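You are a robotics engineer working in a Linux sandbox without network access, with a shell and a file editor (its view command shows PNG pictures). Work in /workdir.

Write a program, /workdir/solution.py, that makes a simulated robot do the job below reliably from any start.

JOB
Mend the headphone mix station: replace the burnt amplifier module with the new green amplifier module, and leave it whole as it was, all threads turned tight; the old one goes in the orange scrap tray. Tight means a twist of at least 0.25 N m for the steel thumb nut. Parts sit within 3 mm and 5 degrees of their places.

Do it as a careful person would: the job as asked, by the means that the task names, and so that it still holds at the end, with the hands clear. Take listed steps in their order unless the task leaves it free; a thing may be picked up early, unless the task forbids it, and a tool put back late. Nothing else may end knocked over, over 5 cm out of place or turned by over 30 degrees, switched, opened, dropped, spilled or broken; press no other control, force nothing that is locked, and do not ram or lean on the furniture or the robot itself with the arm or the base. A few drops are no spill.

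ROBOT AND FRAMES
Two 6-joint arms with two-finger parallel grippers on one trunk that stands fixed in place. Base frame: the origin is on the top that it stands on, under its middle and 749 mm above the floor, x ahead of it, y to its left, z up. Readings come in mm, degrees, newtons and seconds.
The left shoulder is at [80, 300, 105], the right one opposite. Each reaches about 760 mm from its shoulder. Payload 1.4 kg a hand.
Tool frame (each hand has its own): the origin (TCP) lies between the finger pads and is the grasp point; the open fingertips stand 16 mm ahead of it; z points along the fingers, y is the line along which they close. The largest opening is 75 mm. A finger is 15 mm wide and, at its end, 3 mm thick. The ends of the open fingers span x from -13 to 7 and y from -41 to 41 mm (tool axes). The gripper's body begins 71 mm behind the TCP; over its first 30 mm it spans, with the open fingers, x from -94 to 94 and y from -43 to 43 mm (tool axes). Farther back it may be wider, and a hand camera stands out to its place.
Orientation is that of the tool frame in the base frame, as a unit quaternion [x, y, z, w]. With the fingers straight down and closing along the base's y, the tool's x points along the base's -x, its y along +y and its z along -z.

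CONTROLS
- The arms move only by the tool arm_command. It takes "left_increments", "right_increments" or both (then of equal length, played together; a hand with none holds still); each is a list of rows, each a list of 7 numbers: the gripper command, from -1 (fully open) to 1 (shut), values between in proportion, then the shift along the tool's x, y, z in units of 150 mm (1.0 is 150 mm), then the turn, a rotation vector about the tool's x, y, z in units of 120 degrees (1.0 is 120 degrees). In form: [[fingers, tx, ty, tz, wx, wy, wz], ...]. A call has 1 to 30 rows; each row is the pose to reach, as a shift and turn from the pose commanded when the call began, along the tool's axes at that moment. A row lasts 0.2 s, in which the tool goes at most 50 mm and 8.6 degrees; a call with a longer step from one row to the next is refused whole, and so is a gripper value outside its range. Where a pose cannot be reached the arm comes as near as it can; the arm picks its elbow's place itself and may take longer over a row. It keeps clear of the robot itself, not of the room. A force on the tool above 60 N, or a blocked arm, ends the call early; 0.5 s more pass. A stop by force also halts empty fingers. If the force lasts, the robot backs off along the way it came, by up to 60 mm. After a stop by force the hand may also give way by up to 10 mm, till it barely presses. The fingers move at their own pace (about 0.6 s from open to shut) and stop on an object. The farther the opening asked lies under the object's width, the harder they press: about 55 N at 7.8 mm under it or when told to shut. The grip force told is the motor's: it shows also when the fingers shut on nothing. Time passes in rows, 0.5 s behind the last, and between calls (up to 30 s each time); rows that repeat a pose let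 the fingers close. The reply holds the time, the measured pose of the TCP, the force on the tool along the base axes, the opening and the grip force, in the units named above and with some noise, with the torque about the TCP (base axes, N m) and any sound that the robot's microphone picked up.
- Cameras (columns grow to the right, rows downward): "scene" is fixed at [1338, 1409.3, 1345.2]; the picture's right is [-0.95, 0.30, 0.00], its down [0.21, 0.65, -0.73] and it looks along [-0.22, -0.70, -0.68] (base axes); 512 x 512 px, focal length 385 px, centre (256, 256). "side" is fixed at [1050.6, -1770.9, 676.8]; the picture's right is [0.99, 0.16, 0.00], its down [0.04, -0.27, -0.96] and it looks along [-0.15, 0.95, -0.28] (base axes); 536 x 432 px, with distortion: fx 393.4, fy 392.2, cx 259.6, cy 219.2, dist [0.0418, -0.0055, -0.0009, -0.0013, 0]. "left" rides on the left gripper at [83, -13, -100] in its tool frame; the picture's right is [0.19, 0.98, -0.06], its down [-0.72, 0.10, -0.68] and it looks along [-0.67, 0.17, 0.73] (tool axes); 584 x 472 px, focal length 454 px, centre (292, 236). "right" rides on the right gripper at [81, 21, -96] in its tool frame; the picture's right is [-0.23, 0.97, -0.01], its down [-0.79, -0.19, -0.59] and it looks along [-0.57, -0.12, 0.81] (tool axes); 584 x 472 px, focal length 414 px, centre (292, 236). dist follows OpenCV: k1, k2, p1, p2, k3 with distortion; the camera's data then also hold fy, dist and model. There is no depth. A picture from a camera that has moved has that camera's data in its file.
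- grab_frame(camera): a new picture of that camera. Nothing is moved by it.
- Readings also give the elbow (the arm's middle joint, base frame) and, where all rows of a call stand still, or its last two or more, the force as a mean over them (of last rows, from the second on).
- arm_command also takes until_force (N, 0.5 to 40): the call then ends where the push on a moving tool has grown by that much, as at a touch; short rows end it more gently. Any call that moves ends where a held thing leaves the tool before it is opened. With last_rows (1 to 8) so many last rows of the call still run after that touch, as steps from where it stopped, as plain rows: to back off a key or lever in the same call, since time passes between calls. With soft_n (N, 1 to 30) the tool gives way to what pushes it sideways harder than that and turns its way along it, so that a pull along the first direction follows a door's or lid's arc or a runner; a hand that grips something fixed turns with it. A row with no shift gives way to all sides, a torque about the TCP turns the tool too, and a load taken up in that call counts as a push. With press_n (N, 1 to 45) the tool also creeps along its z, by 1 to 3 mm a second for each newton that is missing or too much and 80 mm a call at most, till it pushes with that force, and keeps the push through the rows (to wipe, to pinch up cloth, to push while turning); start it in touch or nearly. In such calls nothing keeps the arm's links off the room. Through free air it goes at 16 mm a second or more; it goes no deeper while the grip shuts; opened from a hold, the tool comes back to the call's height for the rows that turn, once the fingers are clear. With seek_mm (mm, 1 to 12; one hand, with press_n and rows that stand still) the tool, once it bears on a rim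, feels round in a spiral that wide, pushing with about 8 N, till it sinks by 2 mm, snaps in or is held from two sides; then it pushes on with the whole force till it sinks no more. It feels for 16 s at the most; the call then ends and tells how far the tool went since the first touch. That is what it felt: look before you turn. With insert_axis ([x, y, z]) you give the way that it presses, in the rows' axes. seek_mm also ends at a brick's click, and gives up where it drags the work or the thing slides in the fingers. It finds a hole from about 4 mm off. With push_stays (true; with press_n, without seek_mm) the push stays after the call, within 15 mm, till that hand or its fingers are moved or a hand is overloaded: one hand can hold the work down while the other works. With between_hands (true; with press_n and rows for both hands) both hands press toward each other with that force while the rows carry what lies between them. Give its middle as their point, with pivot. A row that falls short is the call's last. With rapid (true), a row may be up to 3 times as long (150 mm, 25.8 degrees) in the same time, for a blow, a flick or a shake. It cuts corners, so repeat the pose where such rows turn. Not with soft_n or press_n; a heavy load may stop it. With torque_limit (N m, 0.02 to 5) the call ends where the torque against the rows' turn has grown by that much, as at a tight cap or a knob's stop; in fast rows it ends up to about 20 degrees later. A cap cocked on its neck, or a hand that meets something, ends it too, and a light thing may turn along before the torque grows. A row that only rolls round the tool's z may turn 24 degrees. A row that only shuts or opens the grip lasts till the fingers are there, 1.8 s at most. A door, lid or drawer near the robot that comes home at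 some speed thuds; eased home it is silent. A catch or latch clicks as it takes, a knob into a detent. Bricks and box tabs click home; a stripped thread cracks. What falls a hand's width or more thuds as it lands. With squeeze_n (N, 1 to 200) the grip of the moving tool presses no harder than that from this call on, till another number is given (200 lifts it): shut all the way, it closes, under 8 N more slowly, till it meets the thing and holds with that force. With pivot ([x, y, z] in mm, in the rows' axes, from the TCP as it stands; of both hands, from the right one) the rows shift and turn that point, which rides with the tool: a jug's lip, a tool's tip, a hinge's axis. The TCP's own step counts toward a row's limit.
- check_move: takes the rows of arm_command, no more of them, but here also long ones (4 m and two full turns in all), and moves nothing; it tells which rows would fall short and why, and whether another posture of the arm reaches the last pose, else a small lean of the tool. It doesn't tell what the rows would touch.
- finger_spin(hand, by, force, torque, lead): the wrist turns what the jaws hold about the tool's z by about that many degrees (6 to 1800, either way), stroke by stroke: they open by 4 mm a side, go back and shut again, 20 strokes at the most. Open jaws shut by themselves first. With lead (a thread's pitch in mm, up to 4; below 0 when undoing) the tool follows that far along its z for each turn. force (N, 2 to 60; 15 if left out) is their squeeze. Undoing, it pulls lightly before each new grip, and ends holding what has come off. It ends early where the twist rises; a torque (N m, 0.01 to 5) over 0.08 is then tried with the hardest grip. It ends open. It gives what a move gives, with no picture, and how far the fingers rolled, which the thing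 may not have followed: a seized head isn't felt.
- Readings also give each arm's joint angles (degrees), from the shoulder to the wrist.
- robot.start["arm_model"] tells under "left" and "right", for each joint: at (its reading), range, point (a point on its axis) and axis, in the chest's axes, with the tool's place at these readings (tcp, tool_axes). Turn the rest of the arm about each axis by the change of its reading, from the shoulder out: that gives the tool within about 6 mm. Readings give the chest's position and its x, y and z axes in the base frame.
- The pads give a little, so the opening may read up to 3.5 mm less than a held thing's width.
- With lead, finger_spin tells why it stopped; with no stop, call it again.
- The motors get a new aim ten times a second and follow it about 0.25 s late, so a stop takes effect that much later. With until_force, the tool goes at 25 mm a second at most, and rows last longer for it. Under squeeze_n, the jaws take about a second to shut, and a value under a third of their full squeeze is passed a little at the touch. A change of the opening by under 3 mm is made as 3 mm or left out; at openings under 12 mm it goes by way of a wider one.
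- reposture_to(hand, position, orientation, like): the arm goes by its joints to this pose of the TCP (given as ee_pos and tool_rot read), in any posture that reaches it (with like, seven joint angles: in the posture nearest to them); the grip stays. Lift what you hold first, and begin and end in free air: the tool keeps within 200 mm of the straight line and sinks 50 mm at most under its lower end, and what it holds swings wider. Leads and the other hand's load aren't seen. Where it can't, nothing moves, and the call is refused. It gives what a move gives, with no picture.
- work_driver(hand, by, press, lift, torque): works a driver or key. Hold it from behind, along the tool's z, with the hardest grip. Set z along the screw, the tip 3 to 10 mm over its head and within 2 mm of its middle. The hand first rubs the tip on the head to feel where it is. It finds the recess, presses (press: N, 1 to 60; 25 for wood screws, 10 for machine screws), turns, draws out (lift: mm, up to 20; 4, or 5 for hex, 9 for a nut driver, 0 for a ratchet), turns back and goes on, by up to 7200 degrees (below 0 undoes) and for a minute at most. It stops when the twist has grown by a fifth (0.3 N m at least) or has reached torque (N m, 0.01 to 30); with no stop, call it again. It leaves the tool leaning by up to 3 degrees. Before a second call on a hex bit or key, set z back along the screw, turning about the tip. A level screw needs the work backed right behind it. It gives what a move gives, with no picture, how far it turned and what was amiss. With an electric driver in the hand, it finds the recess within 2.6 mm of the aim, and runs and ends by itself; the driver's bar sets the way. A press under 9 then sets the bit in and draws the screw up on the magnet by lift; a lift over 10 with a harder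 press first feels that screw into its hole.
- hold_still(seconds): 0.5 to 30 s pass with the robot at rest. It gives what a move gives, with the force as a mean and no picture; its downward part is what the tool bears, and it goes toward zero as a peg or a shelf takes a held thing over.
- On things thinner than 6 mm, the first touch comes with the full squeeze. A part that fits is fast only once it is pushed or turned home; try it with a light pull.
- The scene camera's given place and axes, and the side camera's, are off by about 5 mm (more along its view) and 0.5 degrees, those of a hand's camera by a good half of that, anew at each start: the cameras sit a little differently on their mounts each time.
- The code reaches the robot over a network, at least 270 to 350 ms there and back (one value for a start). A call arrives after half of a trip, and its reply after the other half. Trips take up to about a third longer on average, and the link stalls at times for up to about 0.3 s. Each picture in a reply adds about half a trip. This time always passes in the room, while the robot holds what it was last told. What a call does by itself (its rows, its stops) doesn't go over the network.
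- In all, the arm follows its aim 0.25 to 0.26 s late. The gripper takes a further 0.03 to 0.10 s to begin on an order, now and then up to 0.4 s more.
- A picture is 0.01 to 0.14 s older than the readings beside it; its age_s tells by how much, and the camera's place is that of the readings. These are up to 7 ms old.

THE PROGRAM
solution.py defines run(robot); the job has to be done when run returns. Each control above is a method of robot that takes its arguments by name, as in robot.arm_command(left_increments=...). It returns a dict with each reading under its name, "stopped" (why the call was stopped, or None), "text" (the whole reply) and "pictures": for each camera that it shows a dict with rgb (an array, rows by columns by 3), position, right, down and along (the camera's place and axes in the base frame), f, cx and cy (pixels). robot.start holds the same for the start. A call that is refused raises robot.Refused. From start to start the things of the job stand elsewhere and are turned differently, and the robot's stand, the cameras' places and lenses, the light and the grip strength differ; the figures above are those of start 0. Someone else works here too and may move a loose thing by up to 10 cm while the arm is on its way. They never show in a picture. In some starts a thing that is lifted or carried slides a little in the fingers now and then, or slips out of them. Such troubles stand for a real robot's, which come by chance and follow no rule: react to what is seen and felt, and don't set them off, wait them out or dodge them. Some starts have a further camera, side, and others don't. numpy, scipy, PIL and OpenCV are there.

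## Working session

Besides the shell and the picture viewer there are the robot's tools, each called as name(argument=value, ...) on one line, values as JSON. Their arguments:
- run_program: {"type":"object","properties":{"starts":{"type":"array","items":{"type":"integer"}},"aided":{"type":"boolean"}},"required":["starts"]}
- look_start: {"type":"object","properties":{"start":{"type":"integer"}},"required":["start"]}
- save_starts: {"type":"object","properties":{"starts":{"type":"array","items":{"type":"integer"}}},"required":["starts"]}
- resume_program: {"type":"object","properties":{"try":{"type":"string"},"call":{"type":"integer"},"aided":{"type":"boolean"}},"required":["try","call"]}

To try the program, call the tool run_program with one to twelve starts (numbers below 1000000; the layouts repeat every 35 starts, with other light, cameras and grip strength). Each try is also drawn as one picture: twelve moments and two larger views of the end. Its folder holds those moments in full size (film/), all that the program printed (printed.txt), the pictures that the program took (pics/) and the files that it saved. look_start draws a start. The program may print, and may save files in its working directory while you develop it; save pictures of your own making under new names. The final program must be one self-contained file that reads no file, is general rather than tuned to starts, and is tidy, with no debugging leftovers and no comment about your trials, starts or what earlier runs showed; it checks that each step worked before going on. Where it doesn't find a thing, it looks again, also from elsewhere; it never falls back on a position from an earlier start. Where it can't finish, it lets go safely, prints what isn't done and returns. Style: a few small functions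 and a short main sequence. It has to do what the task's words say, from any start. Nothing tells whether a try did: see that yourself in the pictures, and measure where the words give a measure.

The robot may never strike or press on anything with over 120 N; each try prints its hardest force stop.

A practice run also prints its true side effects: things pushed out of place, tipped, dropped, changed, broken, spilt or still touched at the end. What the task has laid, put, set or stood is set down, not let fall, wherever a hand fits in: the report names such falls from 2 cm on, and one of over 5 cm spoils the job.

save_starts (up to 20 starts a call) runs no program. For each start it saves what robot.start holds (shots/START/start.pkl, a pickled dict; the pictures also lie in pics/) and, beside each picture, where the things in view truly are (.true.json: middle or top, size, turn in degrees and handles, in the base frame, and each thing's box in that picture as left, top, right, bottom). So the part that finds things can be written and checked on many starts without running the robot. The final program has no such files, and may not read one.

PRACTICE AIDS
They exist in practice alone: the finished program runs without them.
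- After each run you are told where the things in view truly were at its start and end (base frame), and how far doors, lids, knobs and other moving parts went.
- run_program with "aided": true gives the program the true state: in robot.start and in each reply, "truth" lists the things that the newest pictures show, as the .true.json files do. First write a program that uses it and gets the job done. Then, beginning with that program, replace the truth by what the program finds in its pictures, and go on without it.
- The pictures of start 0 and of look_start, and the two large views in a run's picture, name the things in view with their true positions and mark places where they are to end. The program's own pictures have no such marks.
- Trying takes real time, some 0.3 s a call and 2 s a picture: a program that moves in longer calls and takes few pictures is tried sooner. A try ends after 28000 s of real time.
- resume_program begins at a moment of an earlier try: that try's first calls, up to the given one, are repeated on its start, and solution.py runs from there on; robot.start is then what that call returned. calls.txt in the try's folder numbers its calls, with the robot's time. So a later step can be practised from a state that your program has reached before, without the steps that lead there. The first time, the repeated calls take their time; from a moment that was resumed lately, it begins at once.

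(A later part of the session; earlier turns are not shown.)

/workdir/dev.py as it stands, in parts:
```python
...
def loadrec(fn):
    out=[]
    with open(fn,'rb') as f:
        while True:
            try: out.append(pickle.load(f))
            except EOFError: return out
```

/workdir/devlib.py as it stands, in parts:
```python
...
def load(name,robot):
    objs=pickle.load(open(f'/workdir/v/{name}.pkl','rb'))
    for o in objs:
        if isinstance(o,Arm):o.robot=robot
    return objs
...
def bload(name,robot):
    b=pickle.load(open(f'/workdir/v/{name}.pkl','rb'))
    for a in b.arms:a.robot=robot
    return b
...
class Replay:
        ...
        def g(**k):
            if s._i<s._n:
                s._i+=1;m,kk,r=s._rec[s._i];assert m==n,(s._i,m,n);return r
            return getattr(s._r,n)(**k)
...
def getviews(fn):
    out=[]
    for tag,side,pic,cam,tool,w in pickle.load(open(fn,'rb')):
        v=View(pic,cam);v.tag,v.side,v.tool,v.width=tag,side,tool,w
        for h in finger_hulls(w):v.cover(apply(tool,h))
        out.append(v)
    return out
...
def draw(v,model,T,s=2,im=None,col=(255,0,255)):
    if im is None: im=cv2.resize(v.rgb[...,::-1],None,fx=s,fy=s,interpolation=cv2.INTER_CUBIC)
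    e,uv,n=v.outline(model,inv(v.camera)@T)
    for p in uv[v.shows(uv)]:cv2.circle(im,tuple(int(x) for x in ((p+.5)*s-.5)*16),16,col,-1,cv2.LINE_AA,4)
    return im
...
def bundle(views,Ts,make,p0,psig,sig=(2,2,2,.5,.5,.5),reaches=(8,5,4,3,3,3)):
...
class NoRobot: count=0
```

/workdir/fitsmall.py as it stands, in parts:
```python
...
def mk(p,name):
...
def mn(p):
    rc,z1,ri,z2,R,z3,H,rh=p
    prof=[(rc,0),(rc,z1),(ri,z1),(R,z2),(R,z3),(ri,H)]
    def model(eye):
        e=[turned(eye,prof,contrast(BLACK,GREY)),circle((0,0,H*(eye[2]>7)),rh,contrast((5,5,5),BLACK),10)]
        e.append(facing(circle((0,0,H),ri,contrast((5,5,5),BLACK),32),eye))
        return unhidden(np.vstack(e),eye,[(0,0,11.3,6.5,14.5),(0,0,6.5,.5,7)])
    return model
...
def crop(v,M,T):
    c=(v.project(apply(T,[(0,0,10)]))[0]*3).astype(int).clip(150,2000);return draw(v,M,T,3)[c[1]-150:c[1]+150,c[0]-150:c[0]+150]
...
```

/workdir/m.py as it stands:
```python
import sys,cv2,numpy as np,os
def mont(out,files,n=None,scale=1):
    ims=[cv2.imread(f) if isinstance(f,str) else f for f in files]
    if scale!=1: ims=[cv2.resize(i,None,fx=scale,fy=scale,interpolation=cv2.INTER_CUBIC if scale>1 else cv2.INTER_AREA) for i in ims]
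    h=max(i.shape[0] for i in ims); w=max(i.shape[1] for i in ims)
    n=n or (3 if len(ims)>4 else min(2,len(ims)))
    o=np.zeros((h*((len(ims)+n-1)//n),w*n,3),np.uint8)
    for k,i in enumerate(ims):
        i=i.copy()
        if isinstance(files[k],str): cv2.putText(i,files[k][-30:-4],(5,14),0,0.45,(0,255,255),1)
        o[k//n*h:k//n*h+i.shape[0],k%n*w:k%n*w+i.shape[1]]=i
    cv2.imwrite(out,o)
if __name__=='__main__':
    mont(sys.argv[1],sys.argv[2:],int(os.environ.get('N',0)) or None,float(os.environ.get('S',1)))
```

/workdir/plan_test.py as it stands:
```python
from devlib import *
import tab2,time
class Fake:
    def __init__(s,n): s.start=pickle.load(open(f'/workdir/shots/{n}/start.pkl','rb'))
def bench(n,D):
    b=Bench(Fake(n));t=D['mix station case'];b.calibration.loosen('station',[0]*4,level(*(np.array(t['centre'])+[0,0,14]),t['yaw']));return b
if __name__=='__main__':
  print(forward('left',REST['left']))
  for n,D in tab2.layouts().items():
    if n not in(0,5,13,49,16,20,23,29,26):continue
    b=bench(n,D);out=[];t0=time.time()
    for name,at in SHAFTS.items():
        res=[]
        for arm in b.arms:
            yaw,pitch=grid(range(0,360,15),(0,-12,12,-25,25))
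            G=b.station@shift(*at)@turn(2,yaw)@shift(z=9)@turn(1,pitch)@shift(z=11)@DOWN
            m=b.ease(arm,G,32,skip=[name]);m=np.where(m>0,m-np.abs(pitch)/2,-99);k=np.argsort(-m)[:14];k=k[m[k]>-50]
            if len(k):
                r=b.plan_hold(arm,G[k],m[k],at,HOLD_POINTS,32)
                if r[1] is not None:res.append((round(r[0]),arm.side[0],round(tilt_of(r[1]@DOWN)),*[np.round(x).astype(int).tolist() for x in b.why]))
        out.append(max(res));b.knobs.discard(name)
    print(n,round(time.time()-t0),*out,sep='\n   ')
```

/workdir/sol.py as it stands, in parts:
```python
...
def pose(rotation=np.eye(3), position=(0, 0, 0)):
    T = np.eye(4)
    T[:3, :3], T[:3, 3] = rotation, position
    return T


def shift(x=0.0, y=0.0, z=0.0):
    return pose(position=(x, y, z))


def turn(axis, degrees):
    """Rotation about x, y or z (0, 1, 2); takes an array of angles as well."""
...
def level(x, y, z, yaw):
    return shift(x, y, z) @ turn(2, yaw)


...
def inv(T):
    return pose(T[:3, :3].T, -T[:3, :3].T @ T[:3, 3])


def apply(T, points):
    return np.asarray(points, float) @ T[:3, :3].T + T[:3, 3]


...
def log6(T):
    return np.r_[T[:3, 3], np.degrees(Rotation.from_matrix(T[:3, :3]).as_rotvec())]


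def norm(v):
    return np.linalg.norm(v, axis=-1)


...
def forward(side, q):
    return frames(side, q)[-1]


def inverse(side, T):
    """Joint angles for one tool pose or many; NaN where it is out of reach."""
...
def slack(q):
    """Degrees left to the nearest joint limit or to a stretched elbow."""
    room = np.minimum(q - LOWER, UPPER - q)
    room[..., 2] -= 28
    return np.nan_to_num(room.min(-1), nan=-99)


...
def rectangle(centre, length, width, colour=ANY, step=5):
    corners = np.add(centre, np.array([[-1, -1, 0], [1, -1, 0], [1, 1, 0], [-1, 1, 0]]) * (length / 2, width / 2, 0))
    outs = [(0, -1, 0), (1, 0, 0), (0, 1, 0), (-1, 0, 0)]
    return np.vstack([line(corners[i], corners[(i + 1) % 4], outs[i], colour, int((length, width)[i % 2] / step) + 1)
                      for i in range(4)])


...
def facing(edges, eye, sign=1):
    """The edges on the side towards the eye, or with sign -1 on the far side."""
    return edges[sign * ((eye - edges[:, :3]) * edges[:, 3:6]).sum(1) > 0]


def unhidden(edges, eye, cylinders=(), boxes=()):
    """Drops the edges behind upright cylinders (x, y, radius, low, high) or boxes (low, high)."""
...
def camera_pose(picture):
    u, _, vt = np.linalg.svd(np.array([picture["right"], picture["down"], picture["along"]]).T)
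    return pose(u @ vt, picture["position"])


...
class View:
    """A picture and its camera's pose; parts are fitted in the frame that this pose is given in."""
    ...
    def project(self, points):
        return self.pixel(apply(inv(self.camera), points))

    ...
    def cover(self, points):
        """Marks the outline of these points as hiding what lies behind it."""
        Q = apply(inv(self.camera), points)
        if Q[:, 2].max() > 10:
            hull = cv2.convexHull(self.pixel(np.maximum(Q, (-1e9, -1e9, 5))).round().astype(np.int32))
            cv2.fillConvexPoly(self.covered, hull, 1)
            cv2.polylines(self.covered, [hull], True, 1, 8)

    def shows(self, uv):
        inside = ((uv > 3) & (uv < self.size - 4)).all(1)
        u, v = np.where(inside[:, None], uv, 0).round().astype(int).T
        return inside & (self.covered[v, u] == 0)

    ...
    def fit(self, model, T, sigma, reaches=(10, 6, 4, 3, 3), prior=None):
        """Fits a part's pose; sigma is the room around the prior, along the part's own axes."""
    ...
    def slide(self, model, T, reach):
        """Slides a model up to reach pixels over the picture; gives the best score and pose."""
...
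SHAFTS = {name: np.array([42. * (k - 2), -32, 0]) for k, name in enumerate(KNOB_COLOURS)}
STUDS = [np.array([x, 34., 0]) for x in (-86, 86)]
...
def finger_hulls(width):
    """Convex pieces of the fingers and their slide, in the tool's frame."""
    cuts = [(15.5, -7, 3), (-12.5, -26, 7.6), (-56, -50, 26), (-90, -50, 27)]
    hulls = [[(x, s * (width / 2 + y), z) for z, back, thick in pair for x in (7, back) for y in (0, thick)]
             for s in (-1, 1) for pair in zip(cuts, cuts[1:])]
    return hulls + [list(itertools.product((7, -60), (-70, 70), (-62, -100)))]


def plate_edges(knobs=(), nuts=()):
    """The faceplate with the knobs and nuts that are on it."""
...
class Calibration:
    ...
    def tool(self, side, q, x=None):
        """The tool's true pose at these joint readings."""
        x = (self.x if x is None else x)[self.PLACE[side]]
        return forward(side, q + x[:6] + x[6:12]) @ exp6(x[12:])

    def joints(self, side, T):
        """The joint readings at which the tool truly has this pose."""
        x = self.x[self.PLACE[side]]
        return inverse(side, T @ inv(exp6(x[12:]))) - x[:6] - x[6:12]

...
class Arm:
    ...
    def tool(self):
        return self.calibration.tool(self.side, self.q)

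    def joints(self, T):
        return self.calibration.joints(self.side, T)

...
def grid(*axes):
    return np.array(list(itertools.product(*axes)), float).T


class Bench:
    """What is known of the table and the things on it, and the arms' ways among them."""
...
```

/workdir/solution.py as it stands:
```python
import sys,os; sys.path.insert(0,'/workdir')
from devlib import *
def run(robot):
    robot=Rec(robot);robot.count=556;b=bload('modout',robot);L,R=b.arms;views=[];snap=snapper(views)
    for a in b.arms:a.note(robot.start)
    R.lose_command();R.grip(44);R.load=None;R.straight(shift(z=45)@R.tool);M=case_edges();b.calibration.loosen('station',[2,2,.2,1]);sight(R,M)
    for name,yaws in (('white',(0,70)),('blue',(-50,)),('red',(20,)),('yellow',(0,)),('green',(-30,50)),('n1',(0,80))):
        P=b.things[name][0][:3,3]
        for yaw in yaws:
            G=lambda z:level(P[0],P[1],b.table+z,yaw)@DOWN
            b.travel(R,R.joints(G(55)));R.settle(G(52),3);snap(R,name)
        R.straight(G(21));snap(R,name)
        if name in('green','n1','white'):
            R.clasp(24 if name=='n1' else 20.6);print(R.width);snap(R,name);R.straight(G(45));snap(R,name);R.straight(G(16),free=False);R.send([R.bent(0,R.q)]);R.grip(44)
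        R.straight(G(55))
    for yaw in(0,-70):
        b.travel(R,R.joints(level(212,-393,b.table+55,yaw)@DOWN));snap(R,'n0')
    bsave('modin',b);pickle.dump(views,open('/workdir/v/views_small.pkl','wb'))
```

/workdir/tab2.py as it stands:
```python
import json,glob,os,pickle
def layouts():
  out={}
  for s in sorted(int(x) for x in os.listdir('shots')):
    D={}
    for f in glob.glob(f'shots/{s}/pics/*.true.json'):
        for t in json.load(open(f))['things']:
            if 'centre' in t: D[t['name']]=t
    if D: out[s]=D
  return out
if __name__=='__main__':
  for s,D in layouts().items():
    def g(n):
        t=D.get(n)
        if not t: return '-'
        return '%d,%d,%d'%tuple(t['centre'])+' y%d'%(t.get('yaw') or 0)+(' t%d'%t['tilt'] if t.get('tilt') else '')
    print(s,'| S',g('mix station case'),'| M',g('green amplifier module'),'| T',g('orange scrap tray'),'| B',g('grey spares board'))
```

View /workdir/v/o.png

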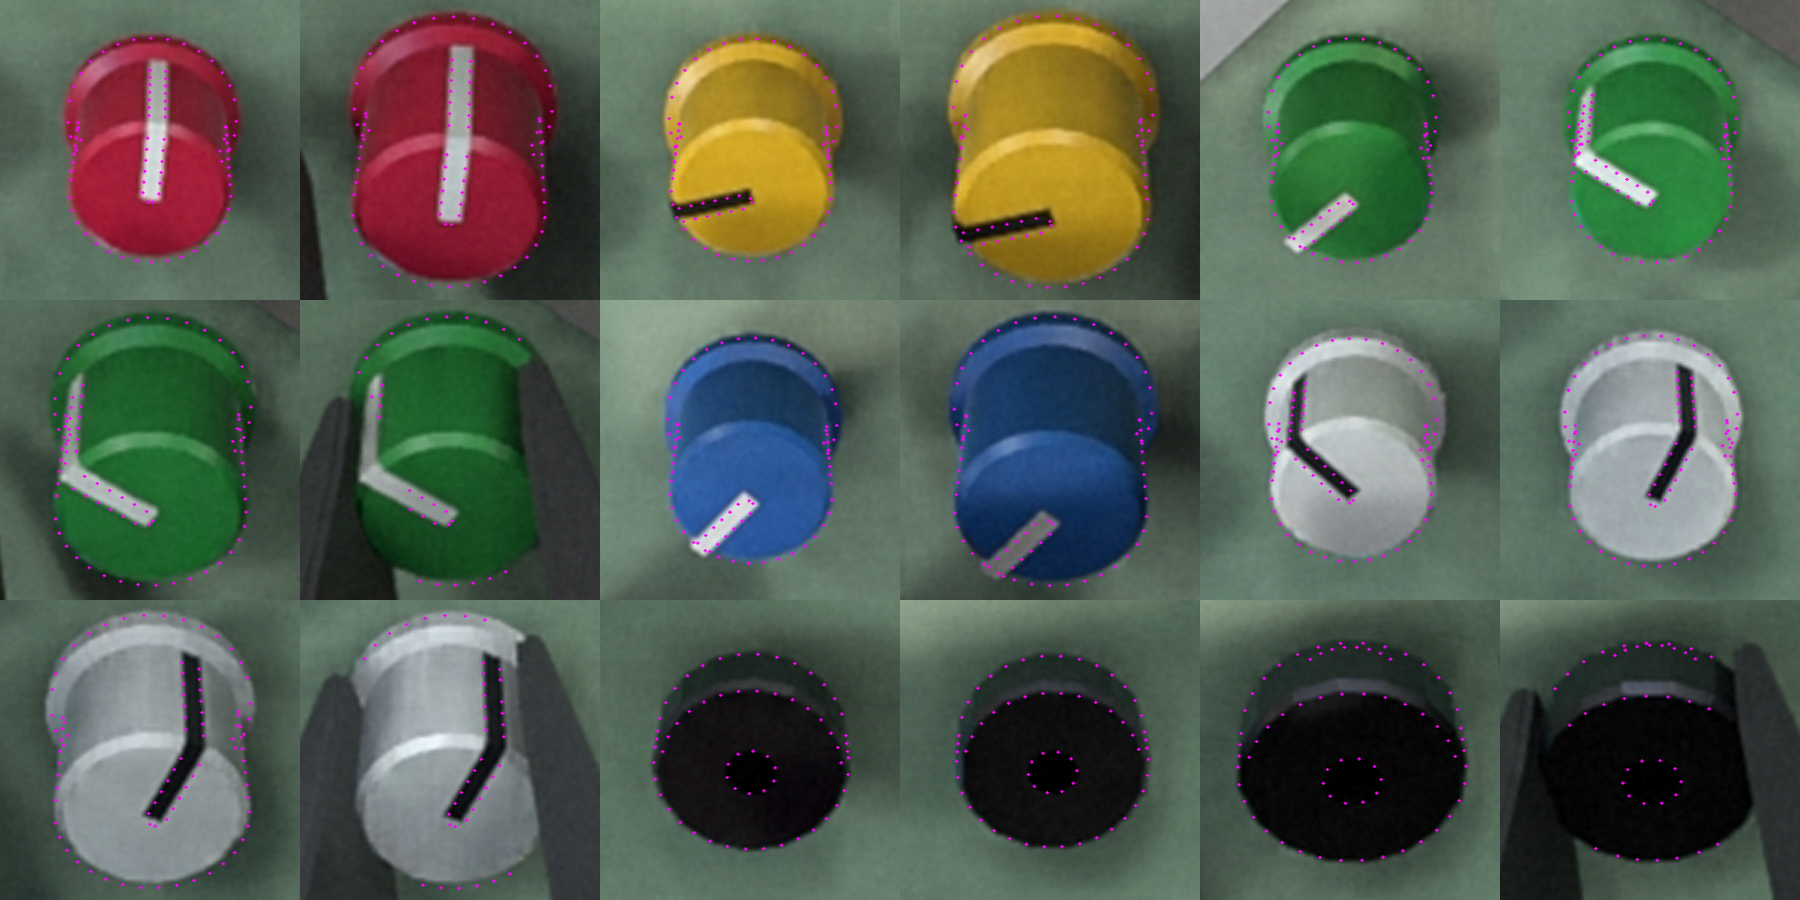

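```bash
cd /workdir && ls -la runs/*/rec.pkl | awk '{print $5,$9}' && cat > t2.py <<'E'
from devlib import *
import glob
out=[];b=bload('white',NoRobot())
for n in (12,13,14,22,23,24,25,26,27,28):
    f=f'runs/{n:03d}_start0/rec.pkl'
    if not os.path.exists(f):continue
    k=0
    for name,a,r in loadrec(f):
        if name!='grab_frame':continue
        k+=1
        if n>23 and k%3:continue
        side=a['camera'];pic=r['pictures'][side];arm=b.arms[side=='right']
        q=inverse(side,camera_pose(pic)@inv(arm.given_mount));tool=b.calibration.tool(side,q);w=r.get(side+'_width',36)
        v=View(pic,tool@arm.mount)
        for ww in(20,36):
          for h in finger_hulls(ww):v.cover(apply(tool,h))
        M=plate_edges();m=v.fit(M,v.slide(M,b.station,90)[1],[10,10,10,5,5,5],(12,8,6,4,3,3))
        if m.share>.6 and m.count>120:
            out.append((n,side,pic,inv(m.T)@v.camera,inv(m.T)@tool,30));print(n,k,side,round(m.share,2),m.count,end=' | ')
pickle.dump(out,open('v/views_seated.pkl','wb'))
E
python t2.py
```

```text
22336609 runs/005_start1/rec.pkl
3326777 runs/006_start1/rec.pkl
3260726 runs/007_start1/rec.pkl
31597892 runs/008_start1/rec.pkl
4853697 runs/009_start0/rec.pkl
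33021839 runs/010_start0/rec.pkl
14824166 runs/012_start0/rec.pkl
130639 runs/013_start0/rec.pkl
19300681 runs/014_start0/rec.pkl
830194 runs/015_start0/rec.pkl
5037174 runs/016_start0/rec.pkl
853266 runs/019_start0/rec.pkl
856742 runs/020_start0/rec.pkl
842589 runs/021_start0/rec.pkl
2540281 runs/022_start0/rec.pkl
4150998 runs/024_start0/rec.pkl
9326962 runs/025_start0/rec.pkl
16575836 runs/026_start0/rec.pkl
2495610 runs/027_start0/rec.pkl
32555991 runs/028_start0/rec.pkl
840895 runs/029_start0/rec.pkl
11640200 runs/030_start0/rec.pkl
6685232 runs/031_start0/rec.pkl
7530774 runs/032_start0/rec.pkl
4155829 runs/033_start0/rec.pkl
21555845 runs/034_start0/rec.pkl
20789380 runs/035_start0/rec.pkl
12 3 left 0.63 198 | 12 5 left 0.67 199 | 12 6 right 0.71 250 | 12 7 right 0.74 186 | 12 8 right 0.83 192 | 12 9 right 0.83 217 | 12 10 right 0.83 201 | 12 11 right 0.78 156 | 12 12 right 0.78 198 | 12 13 right 0.83 212 | 12 14 right 0.87 272 | 14 1 right 0.84 207 | 14 2 right 0.78 155 | 14 3 right 0.79 155 | 14 4 right 0.83 203 | 14 6 right 0.84 214 | 14 7 right 0.77 159 | 14 8 right 0.76 155 | 14 9 right 0.75 189 | 14 11 right 0.83 231 | 14 12 right 0.79 186 | 14 13 right 0.78 182 | 14 14 right 0.74 205 | 14 16 right 0.82 243 | 14 17 right 0.78 196 | 14 18 right 0.79 199 | 14 19 right 0.78 235 | 14 21 right 0.9 300 | 14 22 right 0.89 228 | 14 23 right 0.88 225 | 22 2 right 0.86 230 | 24 3 right 0.91 135 | 25 3 right 0.91 134 | 25 6 right 0.91 128 | 25 9 right 0.93 131 | 27 3 right 0.92 144 | 28 3 right 0.99 141 | 28 6 right 0.96 144 | 28 9 right 0.93 141 | 28 12 right 0.93 141 | 28 15 right 0.93 139 | 28 18 right 0.94 143 | 28 21 right 0.93 140 | 28 24 right 0.93 141 | 28 27 right 0.94 141 | 28 30 right 0.95 142 | 28 33 right 0.93 201 | 28 36 right 0.94 202 | 
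```

```bash
cd /workdir && cat > t2.py <<'E'
from devlib import *
from m import mont
import fitsmall as F
V=getviews('v/views_seated.pkl')
ims=[]
pk=[12.4,2,3.5,10.4,21,9,22,2.4,0,10.6,22,6];pn=[7,6,11.6,6.6,12.5,14,15,3.1]
for k,at in enumerate(STUDS):
    T=shift(*at);W=[v for v in V if v.tag<23 and v.shows(v.project(apply(T,[(0,0,12)])))[0] and norm(v.camera[:3,3]-at)<230][:12];print(len(W))
    p,Ts=bundle(W,[T]*len(W),F.mn,pn,[.01,1,1,1,1,1,1,1],(.15,.15,.1,.1,.1,.1),(5,4,3,3,3))
    ims+=[F.crop(v,F.mn(p),T) for v,T in list(zip(W,Ts))[:3]]
for name,at in SHAFTS.items():
    T=shift(*at)@shift(z=1);mk=lambda p:F.mk(p,name)
    W=[v for v in V if v.tag<15 and v.shows(v.project(apply(T,[(0,0,12)])))[0] and norm(v.camera[:3,3]-at)<230]
    W=[v for v in W if v.fit(mk(pk),T,[.5,.5,.5,.2,.2,1],(4,3,3)).share>.5][:12];print(name,len(W))
    p,Ts=bundle(W,[T]*len(W),mk,pk,[1,1,.01,1,1,1,1,1,1,1,1,.01],(.15,.15,.1,.1,.1,.5),(5,4,3,3,3))
    ims+=[F.crop(v,mk(p),T) for v,T in list(zip(W,Ts))[-2:]]
mont('v/o.png',ims,6)
E
python t2.py
```

```text
12
p [ 7.    5.59 12.79  6.6  12.78 13.82 13.48  3.1 ] 
sd [0.01 0.23 0.03 1.   0.05 0.97 0.18 1.  ] 
share [0.55 1.   0.96 0.93 1.   0.96 0.87 0.93 0.94 0.94 0.97 0.47]
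10
p [ 7.    6.   11.93  5.9  12.79 13.86 14.85  3.2 ] 
sd [0.01 1.   0.11 0.15 0.03 0.12 0.1  0.03] 
share [0.57 0.69 0.71 0.73 0.58 0.58 0.76 0.68 0.73 0.71]
red 8
p [12.24  1.99  3.5  10.11 21.16  9.   22.    2.59 -0.15 10.7  22.48  6.  ] 
sd [0.05 0.41 0.01 0.05 0.12 1.   1.   0.05 0.15 0.2  0.16 0.01] 
share [0.65 0.71 0.69 0.79 0.74 0.78 0.75 0.73]
yellow 12
p [12.25  2.48  3.5  10.41 20.96  9.   22.    2.17 -0.03 10.67 22.26  6.  ] 
sd [0.04 0.42 0.01 0.04 0.11 1.   1.   0.04 0.11 0.11 0.14 0.01] 
share [0.69 0.66 0.71 0.73 0.74 0.72 0.76 0.74 0.75 0.75 0.72 0.7 ]
green 12
p [12.35  1.95  3.5  10.43 21.15  9.   22.    2.64 -0.17 10.63 22.52  6.  ] 
sd [0.04 0.36 0.01 0.03 0.09 1.   1.   0.04 0.1  0.06 0.09 0.01] 
share [0.74 0.64 0.73 0.74 0.79 0.77 0.71 0.74 0.77 0.78 0.74 0.76]
blue 10
p [12.34  2.19  3.5  10.39 21.19  9.31 22.23  2.56 -0.15 10.62 22.59  6.  ] 
sd [0.04 0.45 0.01 0.04 0.13 0.78 0.54 0.06 0.08 0.16 0.1  0.01] 
share [0.72 0.68 0.58 0.78 0.71 0.73 0.74 0.74 0.68 0.63]
white 9
p [12.13  3.19  3.5  10.25 21.04  9.77 22.08  2.28  0.1  10.83 22.59  6.  ] 
sd [0.05 0.36 0.01 0.04 0.17 0.31 0.38 0.06 0.09 0.08 0.11 0.01] 
share [0.77 0.67 0.75 0.67 0.67 0.63 0.68 0.7  0.57]
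```

View /workdir/v/o.png

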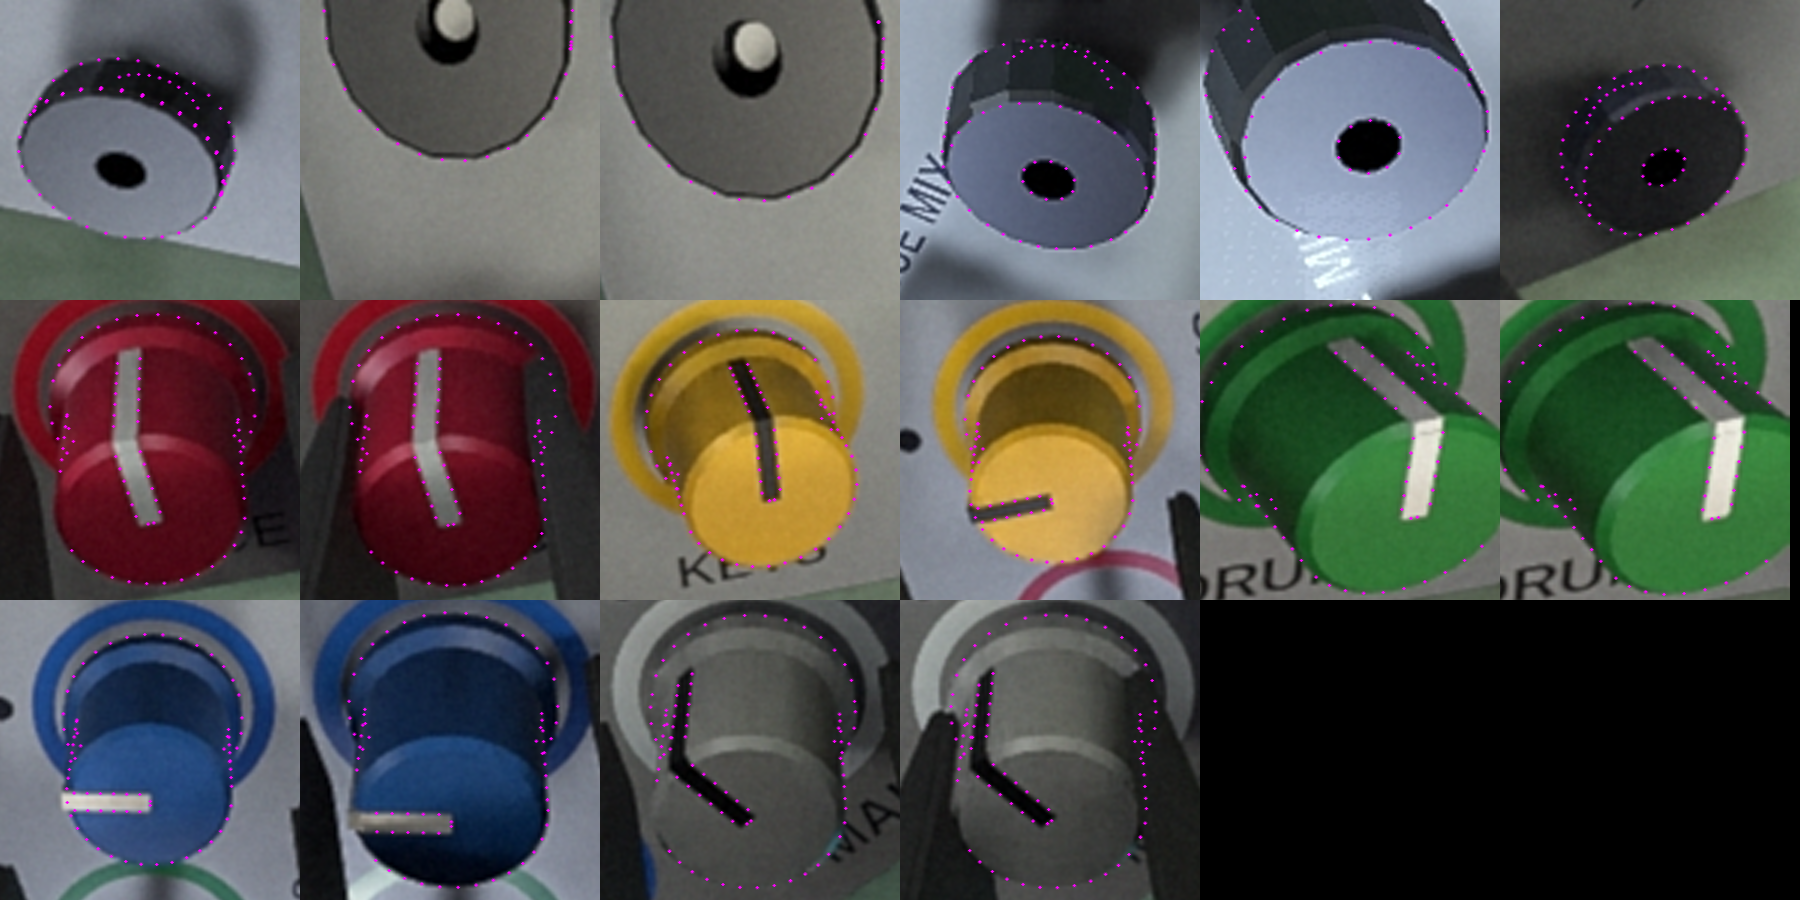

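```bash
cd /workdir && cat > t3.py <<'E'
from plan_test import *
D=tab2.layouts();b=bench(0,D[0]);b.things['all']=(shift(400,0,0),np.array([250,900,110]))
for a in b.arms:a.q=REST[a.side]
for arm in b.arms:
 for p in ((300,-100),(300,100),(300,300),(300,-350),(250,-550),(80,-540),(150,-50)):
  out=[]
  for dist in (300,360,420,480):
    az,tilt,roll=grid(range(0,360,30),(8,20,32,44),range(0,360,20))
    C=shift(*p,0)@turn(2,az)@turn(1,tilt)@turn(2,roll)@shift(z=dist)@DOWN@turn(0,-10)
    q=arm.joints(C@inv(arm.mount));ok=slack(q)>4;g=np.full(len(q),-99.);g[ok]=b.gap(arm,q[ok]);ok&=g>30
    if ok.any():
        k=np.flatnonzero(ok)[(tilt[ok]+np.abs(q[ok]-REST[arm.side]).max(1)/20).argmin()];out.append((dist,int(ok.sum()),int(tilt[k]),q[k].round().astype(int).tolist()))
  print(arm.side,p,*out[1:])
E
python t3.py
```

```text
left (300, -100) (360, 5, 8, [-81, 21, 72, 80, -40, 110]) (420, 2, 44, [-81, 12, 72, 75, -12, -92]) (480, 2, 44, [-110, -25, 123, 80, -60, 57])
left (300, 100)
left (300, 300)
left (300, -350) (480, 1, 32, [-76, 27, 50, 68, -26, 112])
left (250, -550)
left (80, -540)
left (150, -50) (360, 3, 20, [-79, 3, 85, 83, -14, 110]) (420, 3, 32, [-113, -31, 116, 83, -41, 72])
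right (300, -100)
right (300, 100) (360, 7, 8, [82, 21, 68, 81, 32, -114]) (420, 1, 44, [85, -6, 93, 76, 30, -35]) (480, 3, 32, [98, -31, 113, 66, 45, -113])
right (300, 300) (420, 5, 32, [69, 36, 35, 78, -6, 90]) (480, 3, 32, [75, 16, 61, 64, 1, 113])
right (300, -350)
right (250, -550) (360, 16, 8, [-84, -20, 108, 78, -28, 95]) (420, 1, 20, [-98, -48, 117, 83, -36, 105])
right (80, -540)
right (150, -50) (360, 2, 44, [99, -37, 115, 82, 14, 78])
```

```bash
cd /workdir && python - <<'E'
import cv2,glob
from m import mont
ims=[]
for s in (1,9,23,0,16,22):
    im=cv2.imread(glob.glob(f'shots/{s}/pics/*scene.png')[0]);ims.append(im[100:400,100:420])
mont('v/o.png',ims,3,1.8)
E
```

```text
(no output)
```

View /workdir/v/o.png

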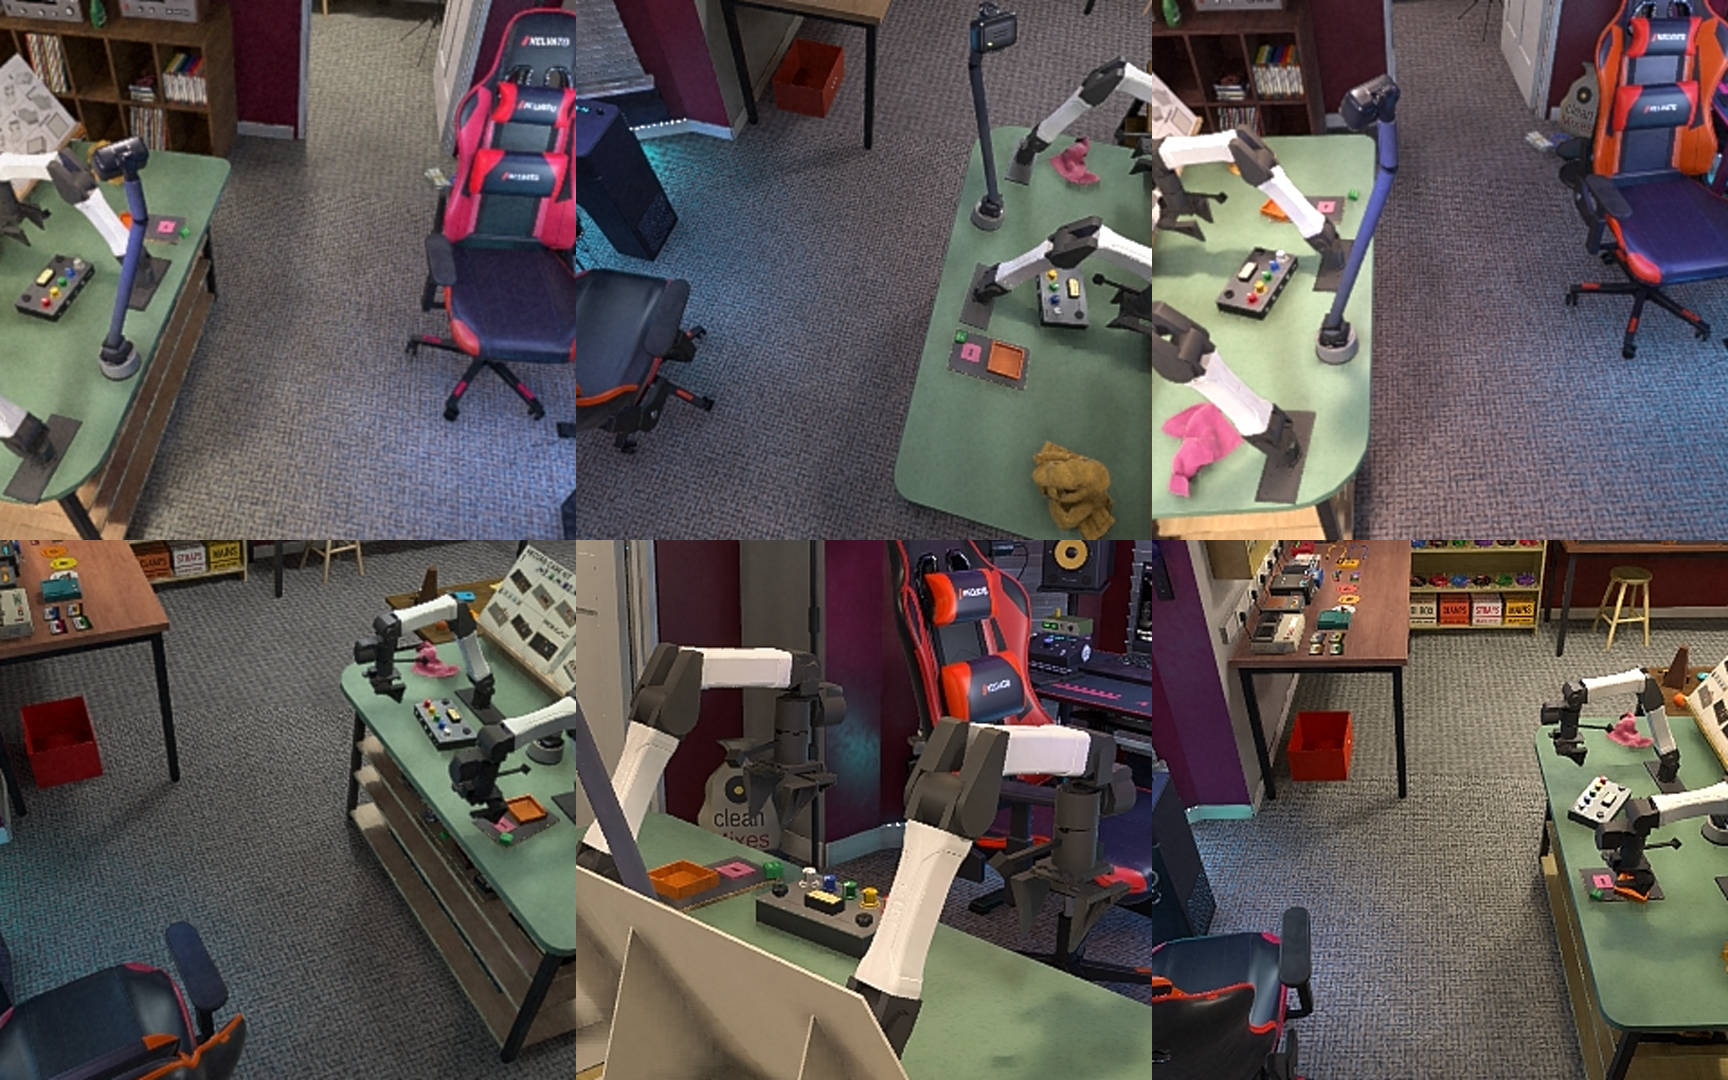

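```bash
cd /workdir && cat > t3.py <<'E'
from plan_test import *
D=tab2.layouts();M=[];Fs=[]
for n in D:
    f=Fake(n);b=Bench(f)
    for a in b.arms:M.append(np.r_[a.mount[:3,3],a.mount[:3,2],a.mount[:3,0],f.start['pictures'][a.side]['f'],f.start['pictures'][a.side]['rgb'].shape[:2]]);Fs.append(a.mount)
M=np.array(M);print(M.mean(0),M.min(0),M.max(0),sep='\n')
mount=pose(Rotation.from_matrix([m[:3,:3] for m in Fs]).mean().as_matrix(),M.mean(0)[:3])
b=bench(0,D[0]);b.things['all']=(shift(400,0,0),np.array([250,900,85]));b.things['wall']=(shift(600,0,0),np.array([100,900,500]));b.things['back']=(shift(-330,0,0),np.array([100,900,500]))
for a in b.arms:a.q=REST[a.side];a.mount=mount
X,Y=np.meshgrid(np.arange(-20,520,20),np.arange(-680,460,20));P=np.c_[X.ravel(),Y.ravel(),0*X.ravel()];P=P[((P[:,0]>100)|(P[:,1]<-420))&((P[:,0]<360)|(P[:,1]>-560))]
rng=np.random.default_rng(0);cands=[]
for arm in b.arms:
    q=(rng.uniform([-120,-40,40,30,-50,-110],[120,45,150,82,50,110],(30000,6))/5).round()*5
    C=forward(arm.side,q)@mount;ok=(C[:,2,2]<-.65)&(C[:,2,3]>200);q,C=q[ok],C[ok]
    g=np.concatenate([b.gap(arm,q[i:i+200]) for i in range(0,len(q),200)]);ok=(g>30)&(forward(arm.side,q)[:,2,3]>125);q,C=q[ok],C[ok];print(len(q))
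    for qq,c in zip(q,C):
        Q=apply(inv(c),P);u=Q[:,0]/Q[:,2]*440;v=Q[:,1]/Q[:,2]*440;d=norm(Q)
        vis=(Q[:,2]>0)&(abs(u)<250)&(v>-200)&((v<-40)|((abs(u)<80)&(v<160)))&(d<520)&(c[2,3]/d>.6)
        cands.append((arm.side,qq,vis))
V=np.array([c[2] for c in cands]);w=np.ones(len(P))
for k in range(14):
    i=(V@w).argmax();print(cands[i][0],cands[i][1],V[i].sum(),round(V[i]@w),P[V[i]].min(0)[:2],P[V[i]].max(0)[:2],'left',((w==1)&~V[i]).sum());w[V[i]]*=.15
E
python t3.py
```

```text
[ 81.84  -0.39 -97.47  -0.65  -0.01   0.75  -0.     0.98   0.01 415.07 472.   584.  ]
[  75.75  -22.68 -100.74   -0.72   -0.21    0.69   -0.31    0.95   -0.08  370.1   472.    584.  ]
[ 89.02  22.75 -94.38  -0.56   0.21   0.81   0.3    0.99   0.1  469.3  472.   584.  ]
426
415
left [-85. -15. 105.  80. -40.  45.] 215 215 [ 120 -200] [500 180] left 960
left [-80.  35.  50.  65. -30. 100.] 198 188 [ 120 -500] [ 420 -120] left 774
right [ 65.  40.  45.  70.  10. -95.] 183 180 [120 100] [480 440] left 595
right [-85. -30. 120.  80. -20.  75.] 148 145 [ -20 -680] [ 280 -360] left 451
left [-65.  40.  45.  55. -25. 105.] 172 107 [ 240 -480] [ 500 -120] left 355
right [  75.   25.   70.   65.   40. -100.] 195 98 [200 -40] [500 380] left 274
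right [-95. -30. 100.  75. -45. 100.] 116 71 [  40 -680] [ 420 -460] left 211
right [ 80.  -5.  95.  80.  10. -35.] 127 63 [120 -60] [360 220] left 154
right [ 85.  30.  45.  65.  25. -85.] 97 51 [120 220] [320 440] left 110
right [-95. -10. 115.  80.  -5.  10.] 103 38 [ -20 -680] [ 200 -440] left 83
right [  70.   30.   45.   75.   45. -100.] 147 34 [260 -40] [500 320] left 61
left [-85. -10. 105.  60. -40.  65.] 197 31 [ 120 -280] [460  80] left 54
right [-105.  -35.  140.   60.  -50.   65.] 133 28 [  60 -680] [ 340 -420] left 37
left [-65.  35.  45.  65. -35.  85.] 132 16 [ 280 -380] [500 -40] left 32
```

```bash
cd /workdir && cat > t2.py <<'E'
from devlib import *
from m import mont
V=getviews('v/views_open.pkl');v=V[12]
def make(p):
    a,H,c,zf,d=p
    def model(eye):
        return np.vstack([rectangle((0,0,H),90,90),rectangle((0,0,H),a,a),facing(rectangle((0,0,0),c,c),eye),unhidden(facing(rectangle((0,0,zf),d,d),eye,-1),eye)])
    return model
p0=[80,22,90,4,80];T=level(218,227,0,-89)
m=v.fit(make(p0),v.slide(make(p0),T,60)[1],[10,10,10,3,3,10],(12,8,6,4,3,3));print(m.share,log6(inv(T)@m.T))
p,Ts=bundle([v],[m.T],make,p0,[2,.01,2,2,2],(5,5,5,2,2,2))
import fitmod
W=V[8:12];Tm=pickle.load(open('v/Ts_mod.pkl','rb'))
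V2=getviews('v/views_modout.pkl');b=bload('modout',NoRobot())
mont('v/o.png',[draw(v,make(p),Ts[0])[:600]],1)
for v,T,pt in((V[12],Ts[0],(0,0,4)),(V[12],Ts[0],(42,0,22)),(W[0],Tm[0],(0,-1,0)),(W[2],Tm[2],(0,15,-8)),(V2[0],b.station,(-12,36,-6)),(V[12],Ts[0],(-120,0,-9)),(V[1],level(280,-440,b.table+3,0),(20,26,20))):
    u=v.project(apply(T,[pt]))[0].astype(int);print(v.rgb[u[1],u[0]])
E
python t2.py
```

```text
0.5405405405405406 [ 1.25 -0.55  0.45  0.51  3.01 -1.67]
p [82.24 22.   90.53  3.32 79.5 ] 
sd [0.14 0.01 0.29 1.25 1.53] 
share [0.91]
[181  96  40]
[223 133  69]
[ 35 127  67]
[25 77 40]
[45 33 15]
[ 97 120  99]
[144 131  94]
```

View /workdir/v/o.png

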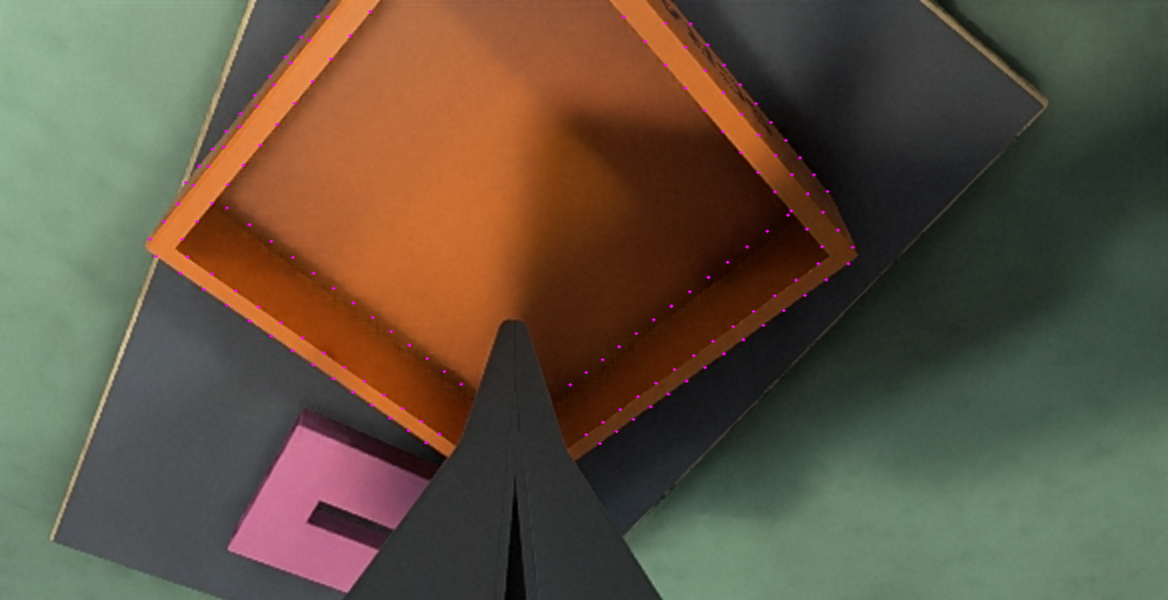

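```bash
cd /workdir && cat runs/028_start0/solution.py | cut -c1-260; head -12 runs/028_start0/printed.txt | cut -c1-200; tail -8 runs/028_start0/printed.txt | cut -c1-200; cat runs/029_start0/solution.py | cut -c1-260;  cat runs/029_start0/printed.txt | cut -c1-200
```

```text
import sys,os; sys.path.insert(0,'/workdir')
from devlib import *
def run(robot):
    robot=Rec(robot);robot.count=285;b=bload('nut1off',robot);L,R=b.arms
    def st(t,r):
        T=inv(N)@R.tool;print(t,T[:3,3],round(yaw_of(T@DOWN),1),'F',R.force,'j6',round(R.command[5]-R.q[5],2),'w',R.width,r['t'],r['stopped'] or '',[l for l in r['text'].split('\n') if 'heard' in l] or '')
    b.calibration.loosen('station',[2,2,0,1]);sight(R,plate_edges((),b.nuts))
    R.load=np.array([[0,0,10,13.]])
    setdown(b,R,bestyaw(b,R,shift(350,-90,b.table+21),36,['table']),36);R.look()
    b.things['n1']=upright(shift(350,-90,b.table),(12,12,8))
    at=STUDS[0];M=plate_edges((),b.nuts);N=b.station@shift(*at);z=20
    y0,y1=span(b,R,N,z,[0]);print(y0,y1)
    G=lambda z,y:b.station@shift(*at)@shift(z=z)@turn(2,y)@DOWN
    b.travel(R,R.joints(G(z+25,y0)));sight(R,M);R.straight(G(z,y0));turned=0
    for i in range(40):
        S=b.station;b.calibration.loosen('station',[.3,.3,0,.1]);sight(R,M);N=b.station@shift(*at);d=log6(inv(S)@b.station)
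        if norm(d[:2])>.7:print('moved',d)
        m=R.settle(G(z,y0),1.5)
        dz=(y1-y0)/360;go=R.aims(sweep(R,N,z,z+dz,y0,y1,14 if i else 6));c=R.command
        r=R.send([c]*3+list(go),[27,23.5]+[19 if i else 10]*(len(go)+1),rapid=True);z+=dz;turned+=y1-y0
        if i<2 or r['stopped']:st('turn',r)
        q=R.q;z1=R.tool[2,3];r=R.send([R.bent(-4,q,0,True)])
        if R.tool[2,3]>z1+3:break
        back=R.aims(sweep(R,N,z,z,y1,y0,23))
        R.send([R.bent(0,q)]*2+list(back),[R.opening]+[36]*(len(back)+1),rapid=True)
    st(turned,r);R.straight(G(50,y1));b.nuts.discard(0);R.look();R.load=np.array([[0,0,10,13.]])
    setdown(b,R,bestyaw(b,R,shift(350,-40,b.table+20),36,['table']),44)
    b.things['n0']=upright(shift(350,-40,b.table),(12,12,8))
    M=plate_edges();g=inv(b.station)@bestyaw(b,R,b.station@shift(0,26,19),44,['meter'],np.array([0,180]));print(g)
    b.travel(R,R.joints(shift(z=30)@b.station@g));sight(R,M);R.straight(b.station@g);sight(R,M);R.settle(b.station@g)
    bsave('plate',b);print(R.clasp(30),R.width);sh(R,'grip',b.station);R.look()
    q=R.q;z1=R.tool[2,3]
    for f in (3,6,9):r=R.push(-f,q,0,True);sh(R,f,b.station,r);R.look()
    R.straight(shift(z=45)@b.station@g,free=False);sh(R,'up',b.station);R.look()
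    bsave('plateup',b)
ease 15.951517011829603
set [0.33 1.97 0.73] [0.26 0.07 0.2 ] F [0.7 0.7 5.3] w 24.9
170 255
turn [-0.52 -1.51 20.78] -104.8 F [-3.8  1.1  0.4] j6 0.32 w 23.0 673.6  
turn [ 0.81 -0.06 19.84] -105.4 F [-1.4 -0.7  0.2] j6 -0.19 w 23.5 681.9  
2295 [ 0.47 -0.85 28.12] -105.2 F [ 1.8 -1.1 -1.9] j6 0.68 w 23.5 884.2  
ease 15.903302822609554
set [-4.49  6.94  1.51] [ 0.48  0.23 -0.6 ] F [1.5 2.8 7.1] w 23.5
ease 13.541493690531563
[[-1.  0.  0.  0.]
 [-0.  1. -0. 26.]
 [-0.  0. -1. 19.]
saved plate at call 437
True 29.7
grip [-0.05 26.15 19.85] [-0.04 -0.03  0.27] F [-0.3  0.8  1.6] w 29.7
3 [ 0.06 27.57 20.81] [0.18 0.22 0.52] F [ 0.7 -1.1 -5.6] w 29.7  
6 [ 1.09 27.09 25.81] [-0.07 -0.22  0.28] F [-0.4 -3.4 -5.6] w 29.7  
9 [ 1.37 26.69 28.21] [-0.07 -0.23  0.29] F [ 0.3 -0.9 -4.5] w 29.7  
up [ 1.45 26.36 62.86] [ 0.36 -0.66  0.12] F [-1.1 -1.1 -6. ] w 29.7
saved plateup at call 447
import sys,os; sys.path.insert(0,'/workdir')
from devlib import *
def run(robot):
    robot=Rec(robot);robot.count=447;b=bload('plateup',robot);L,R=b.arms;b.closed=False;views=[]
    def snap(a,tag):
        v=a.look();views.append((tag,a.side,dict(rgb=v.rgb,f=v.f,cx=v.centre[0]+.5,cy=v.centre[1]+.5),v.camera,a.tool,a.width))
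    inhand=inv(R.tool)@shift(z=43)@b.station
    R.load=np.array([[*apply(inhand,(x,y,3)),8] for x in range(-105,106,30) for y in (-60,-20,20,60)])
    P=bestyaw(b,R,level(280,-440,b.table+3,0)@shift(0,26,19.5),44,['table'],np.array([0,180]))
    # side view of the held plate by the other hand
    for p,az,pitch in (((230,-10,130),-75,10),):
        b.travel(L,L.joints(hand(az,pitch,0,p)));snap(L,'watch')
    b.rest(L)
    b.travel(R,R.joints(shift(z=25)@P));R.straight(shift(z=-12)@P,free=False);sh(R,'set',P@DOWN)
    R.send([R.bent(0,R.q)]);R.grip(44);R.load=None;b.notes['plate']=R.tool;R.straight(shift(z=40)@P);snap(R,'plate')
    b.things['plate']=upright(level(280,-440,b.table,0),(110,65,12))
    for x,z,yaw in ((0,110,180),(0,60,180),(0,60,-90),(-30,70,-130),(30,70,-40),(0,35,-90)):
        try:b.travel(R,R.joints(b.station@shift(x,0,z)@turn(2,yaw)@DOWN));snap(R,'case')
        except Trouble as e:print(e)
    for p,az,roll in (((300,270,130),0,0),((336,318,60),0,0),((336,318,60),0,48),((336,318,60),0,-42),((218,227,70),-25,60)):
        try:b.travel(L,L.joints(hand(az,0,roll,p)));snap(L,'spare')
        except Trouble as e:print(e)
    b.rest(L);pickle.dump(views,open('/workdir/v/views_open.pkl','wb'));bsave('open',b)
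ease 14.42626719291609
Traceback (most recent call last):
  File "solution.py", line 12, in run
    b.travel(L,L.joints(hand(az,pitch,0,p)));snap(L,'watch')
    ~~~~~~~~^^^^^^^^^^^^^^^^^^^^^^^^^^^^^^^^
  File "/workdir/sol.py", line 790, in travel
    raise Trouble(f"the {arm.side} arm finds no clear way")
sol.Trouble: the left arm finds no clear way
```

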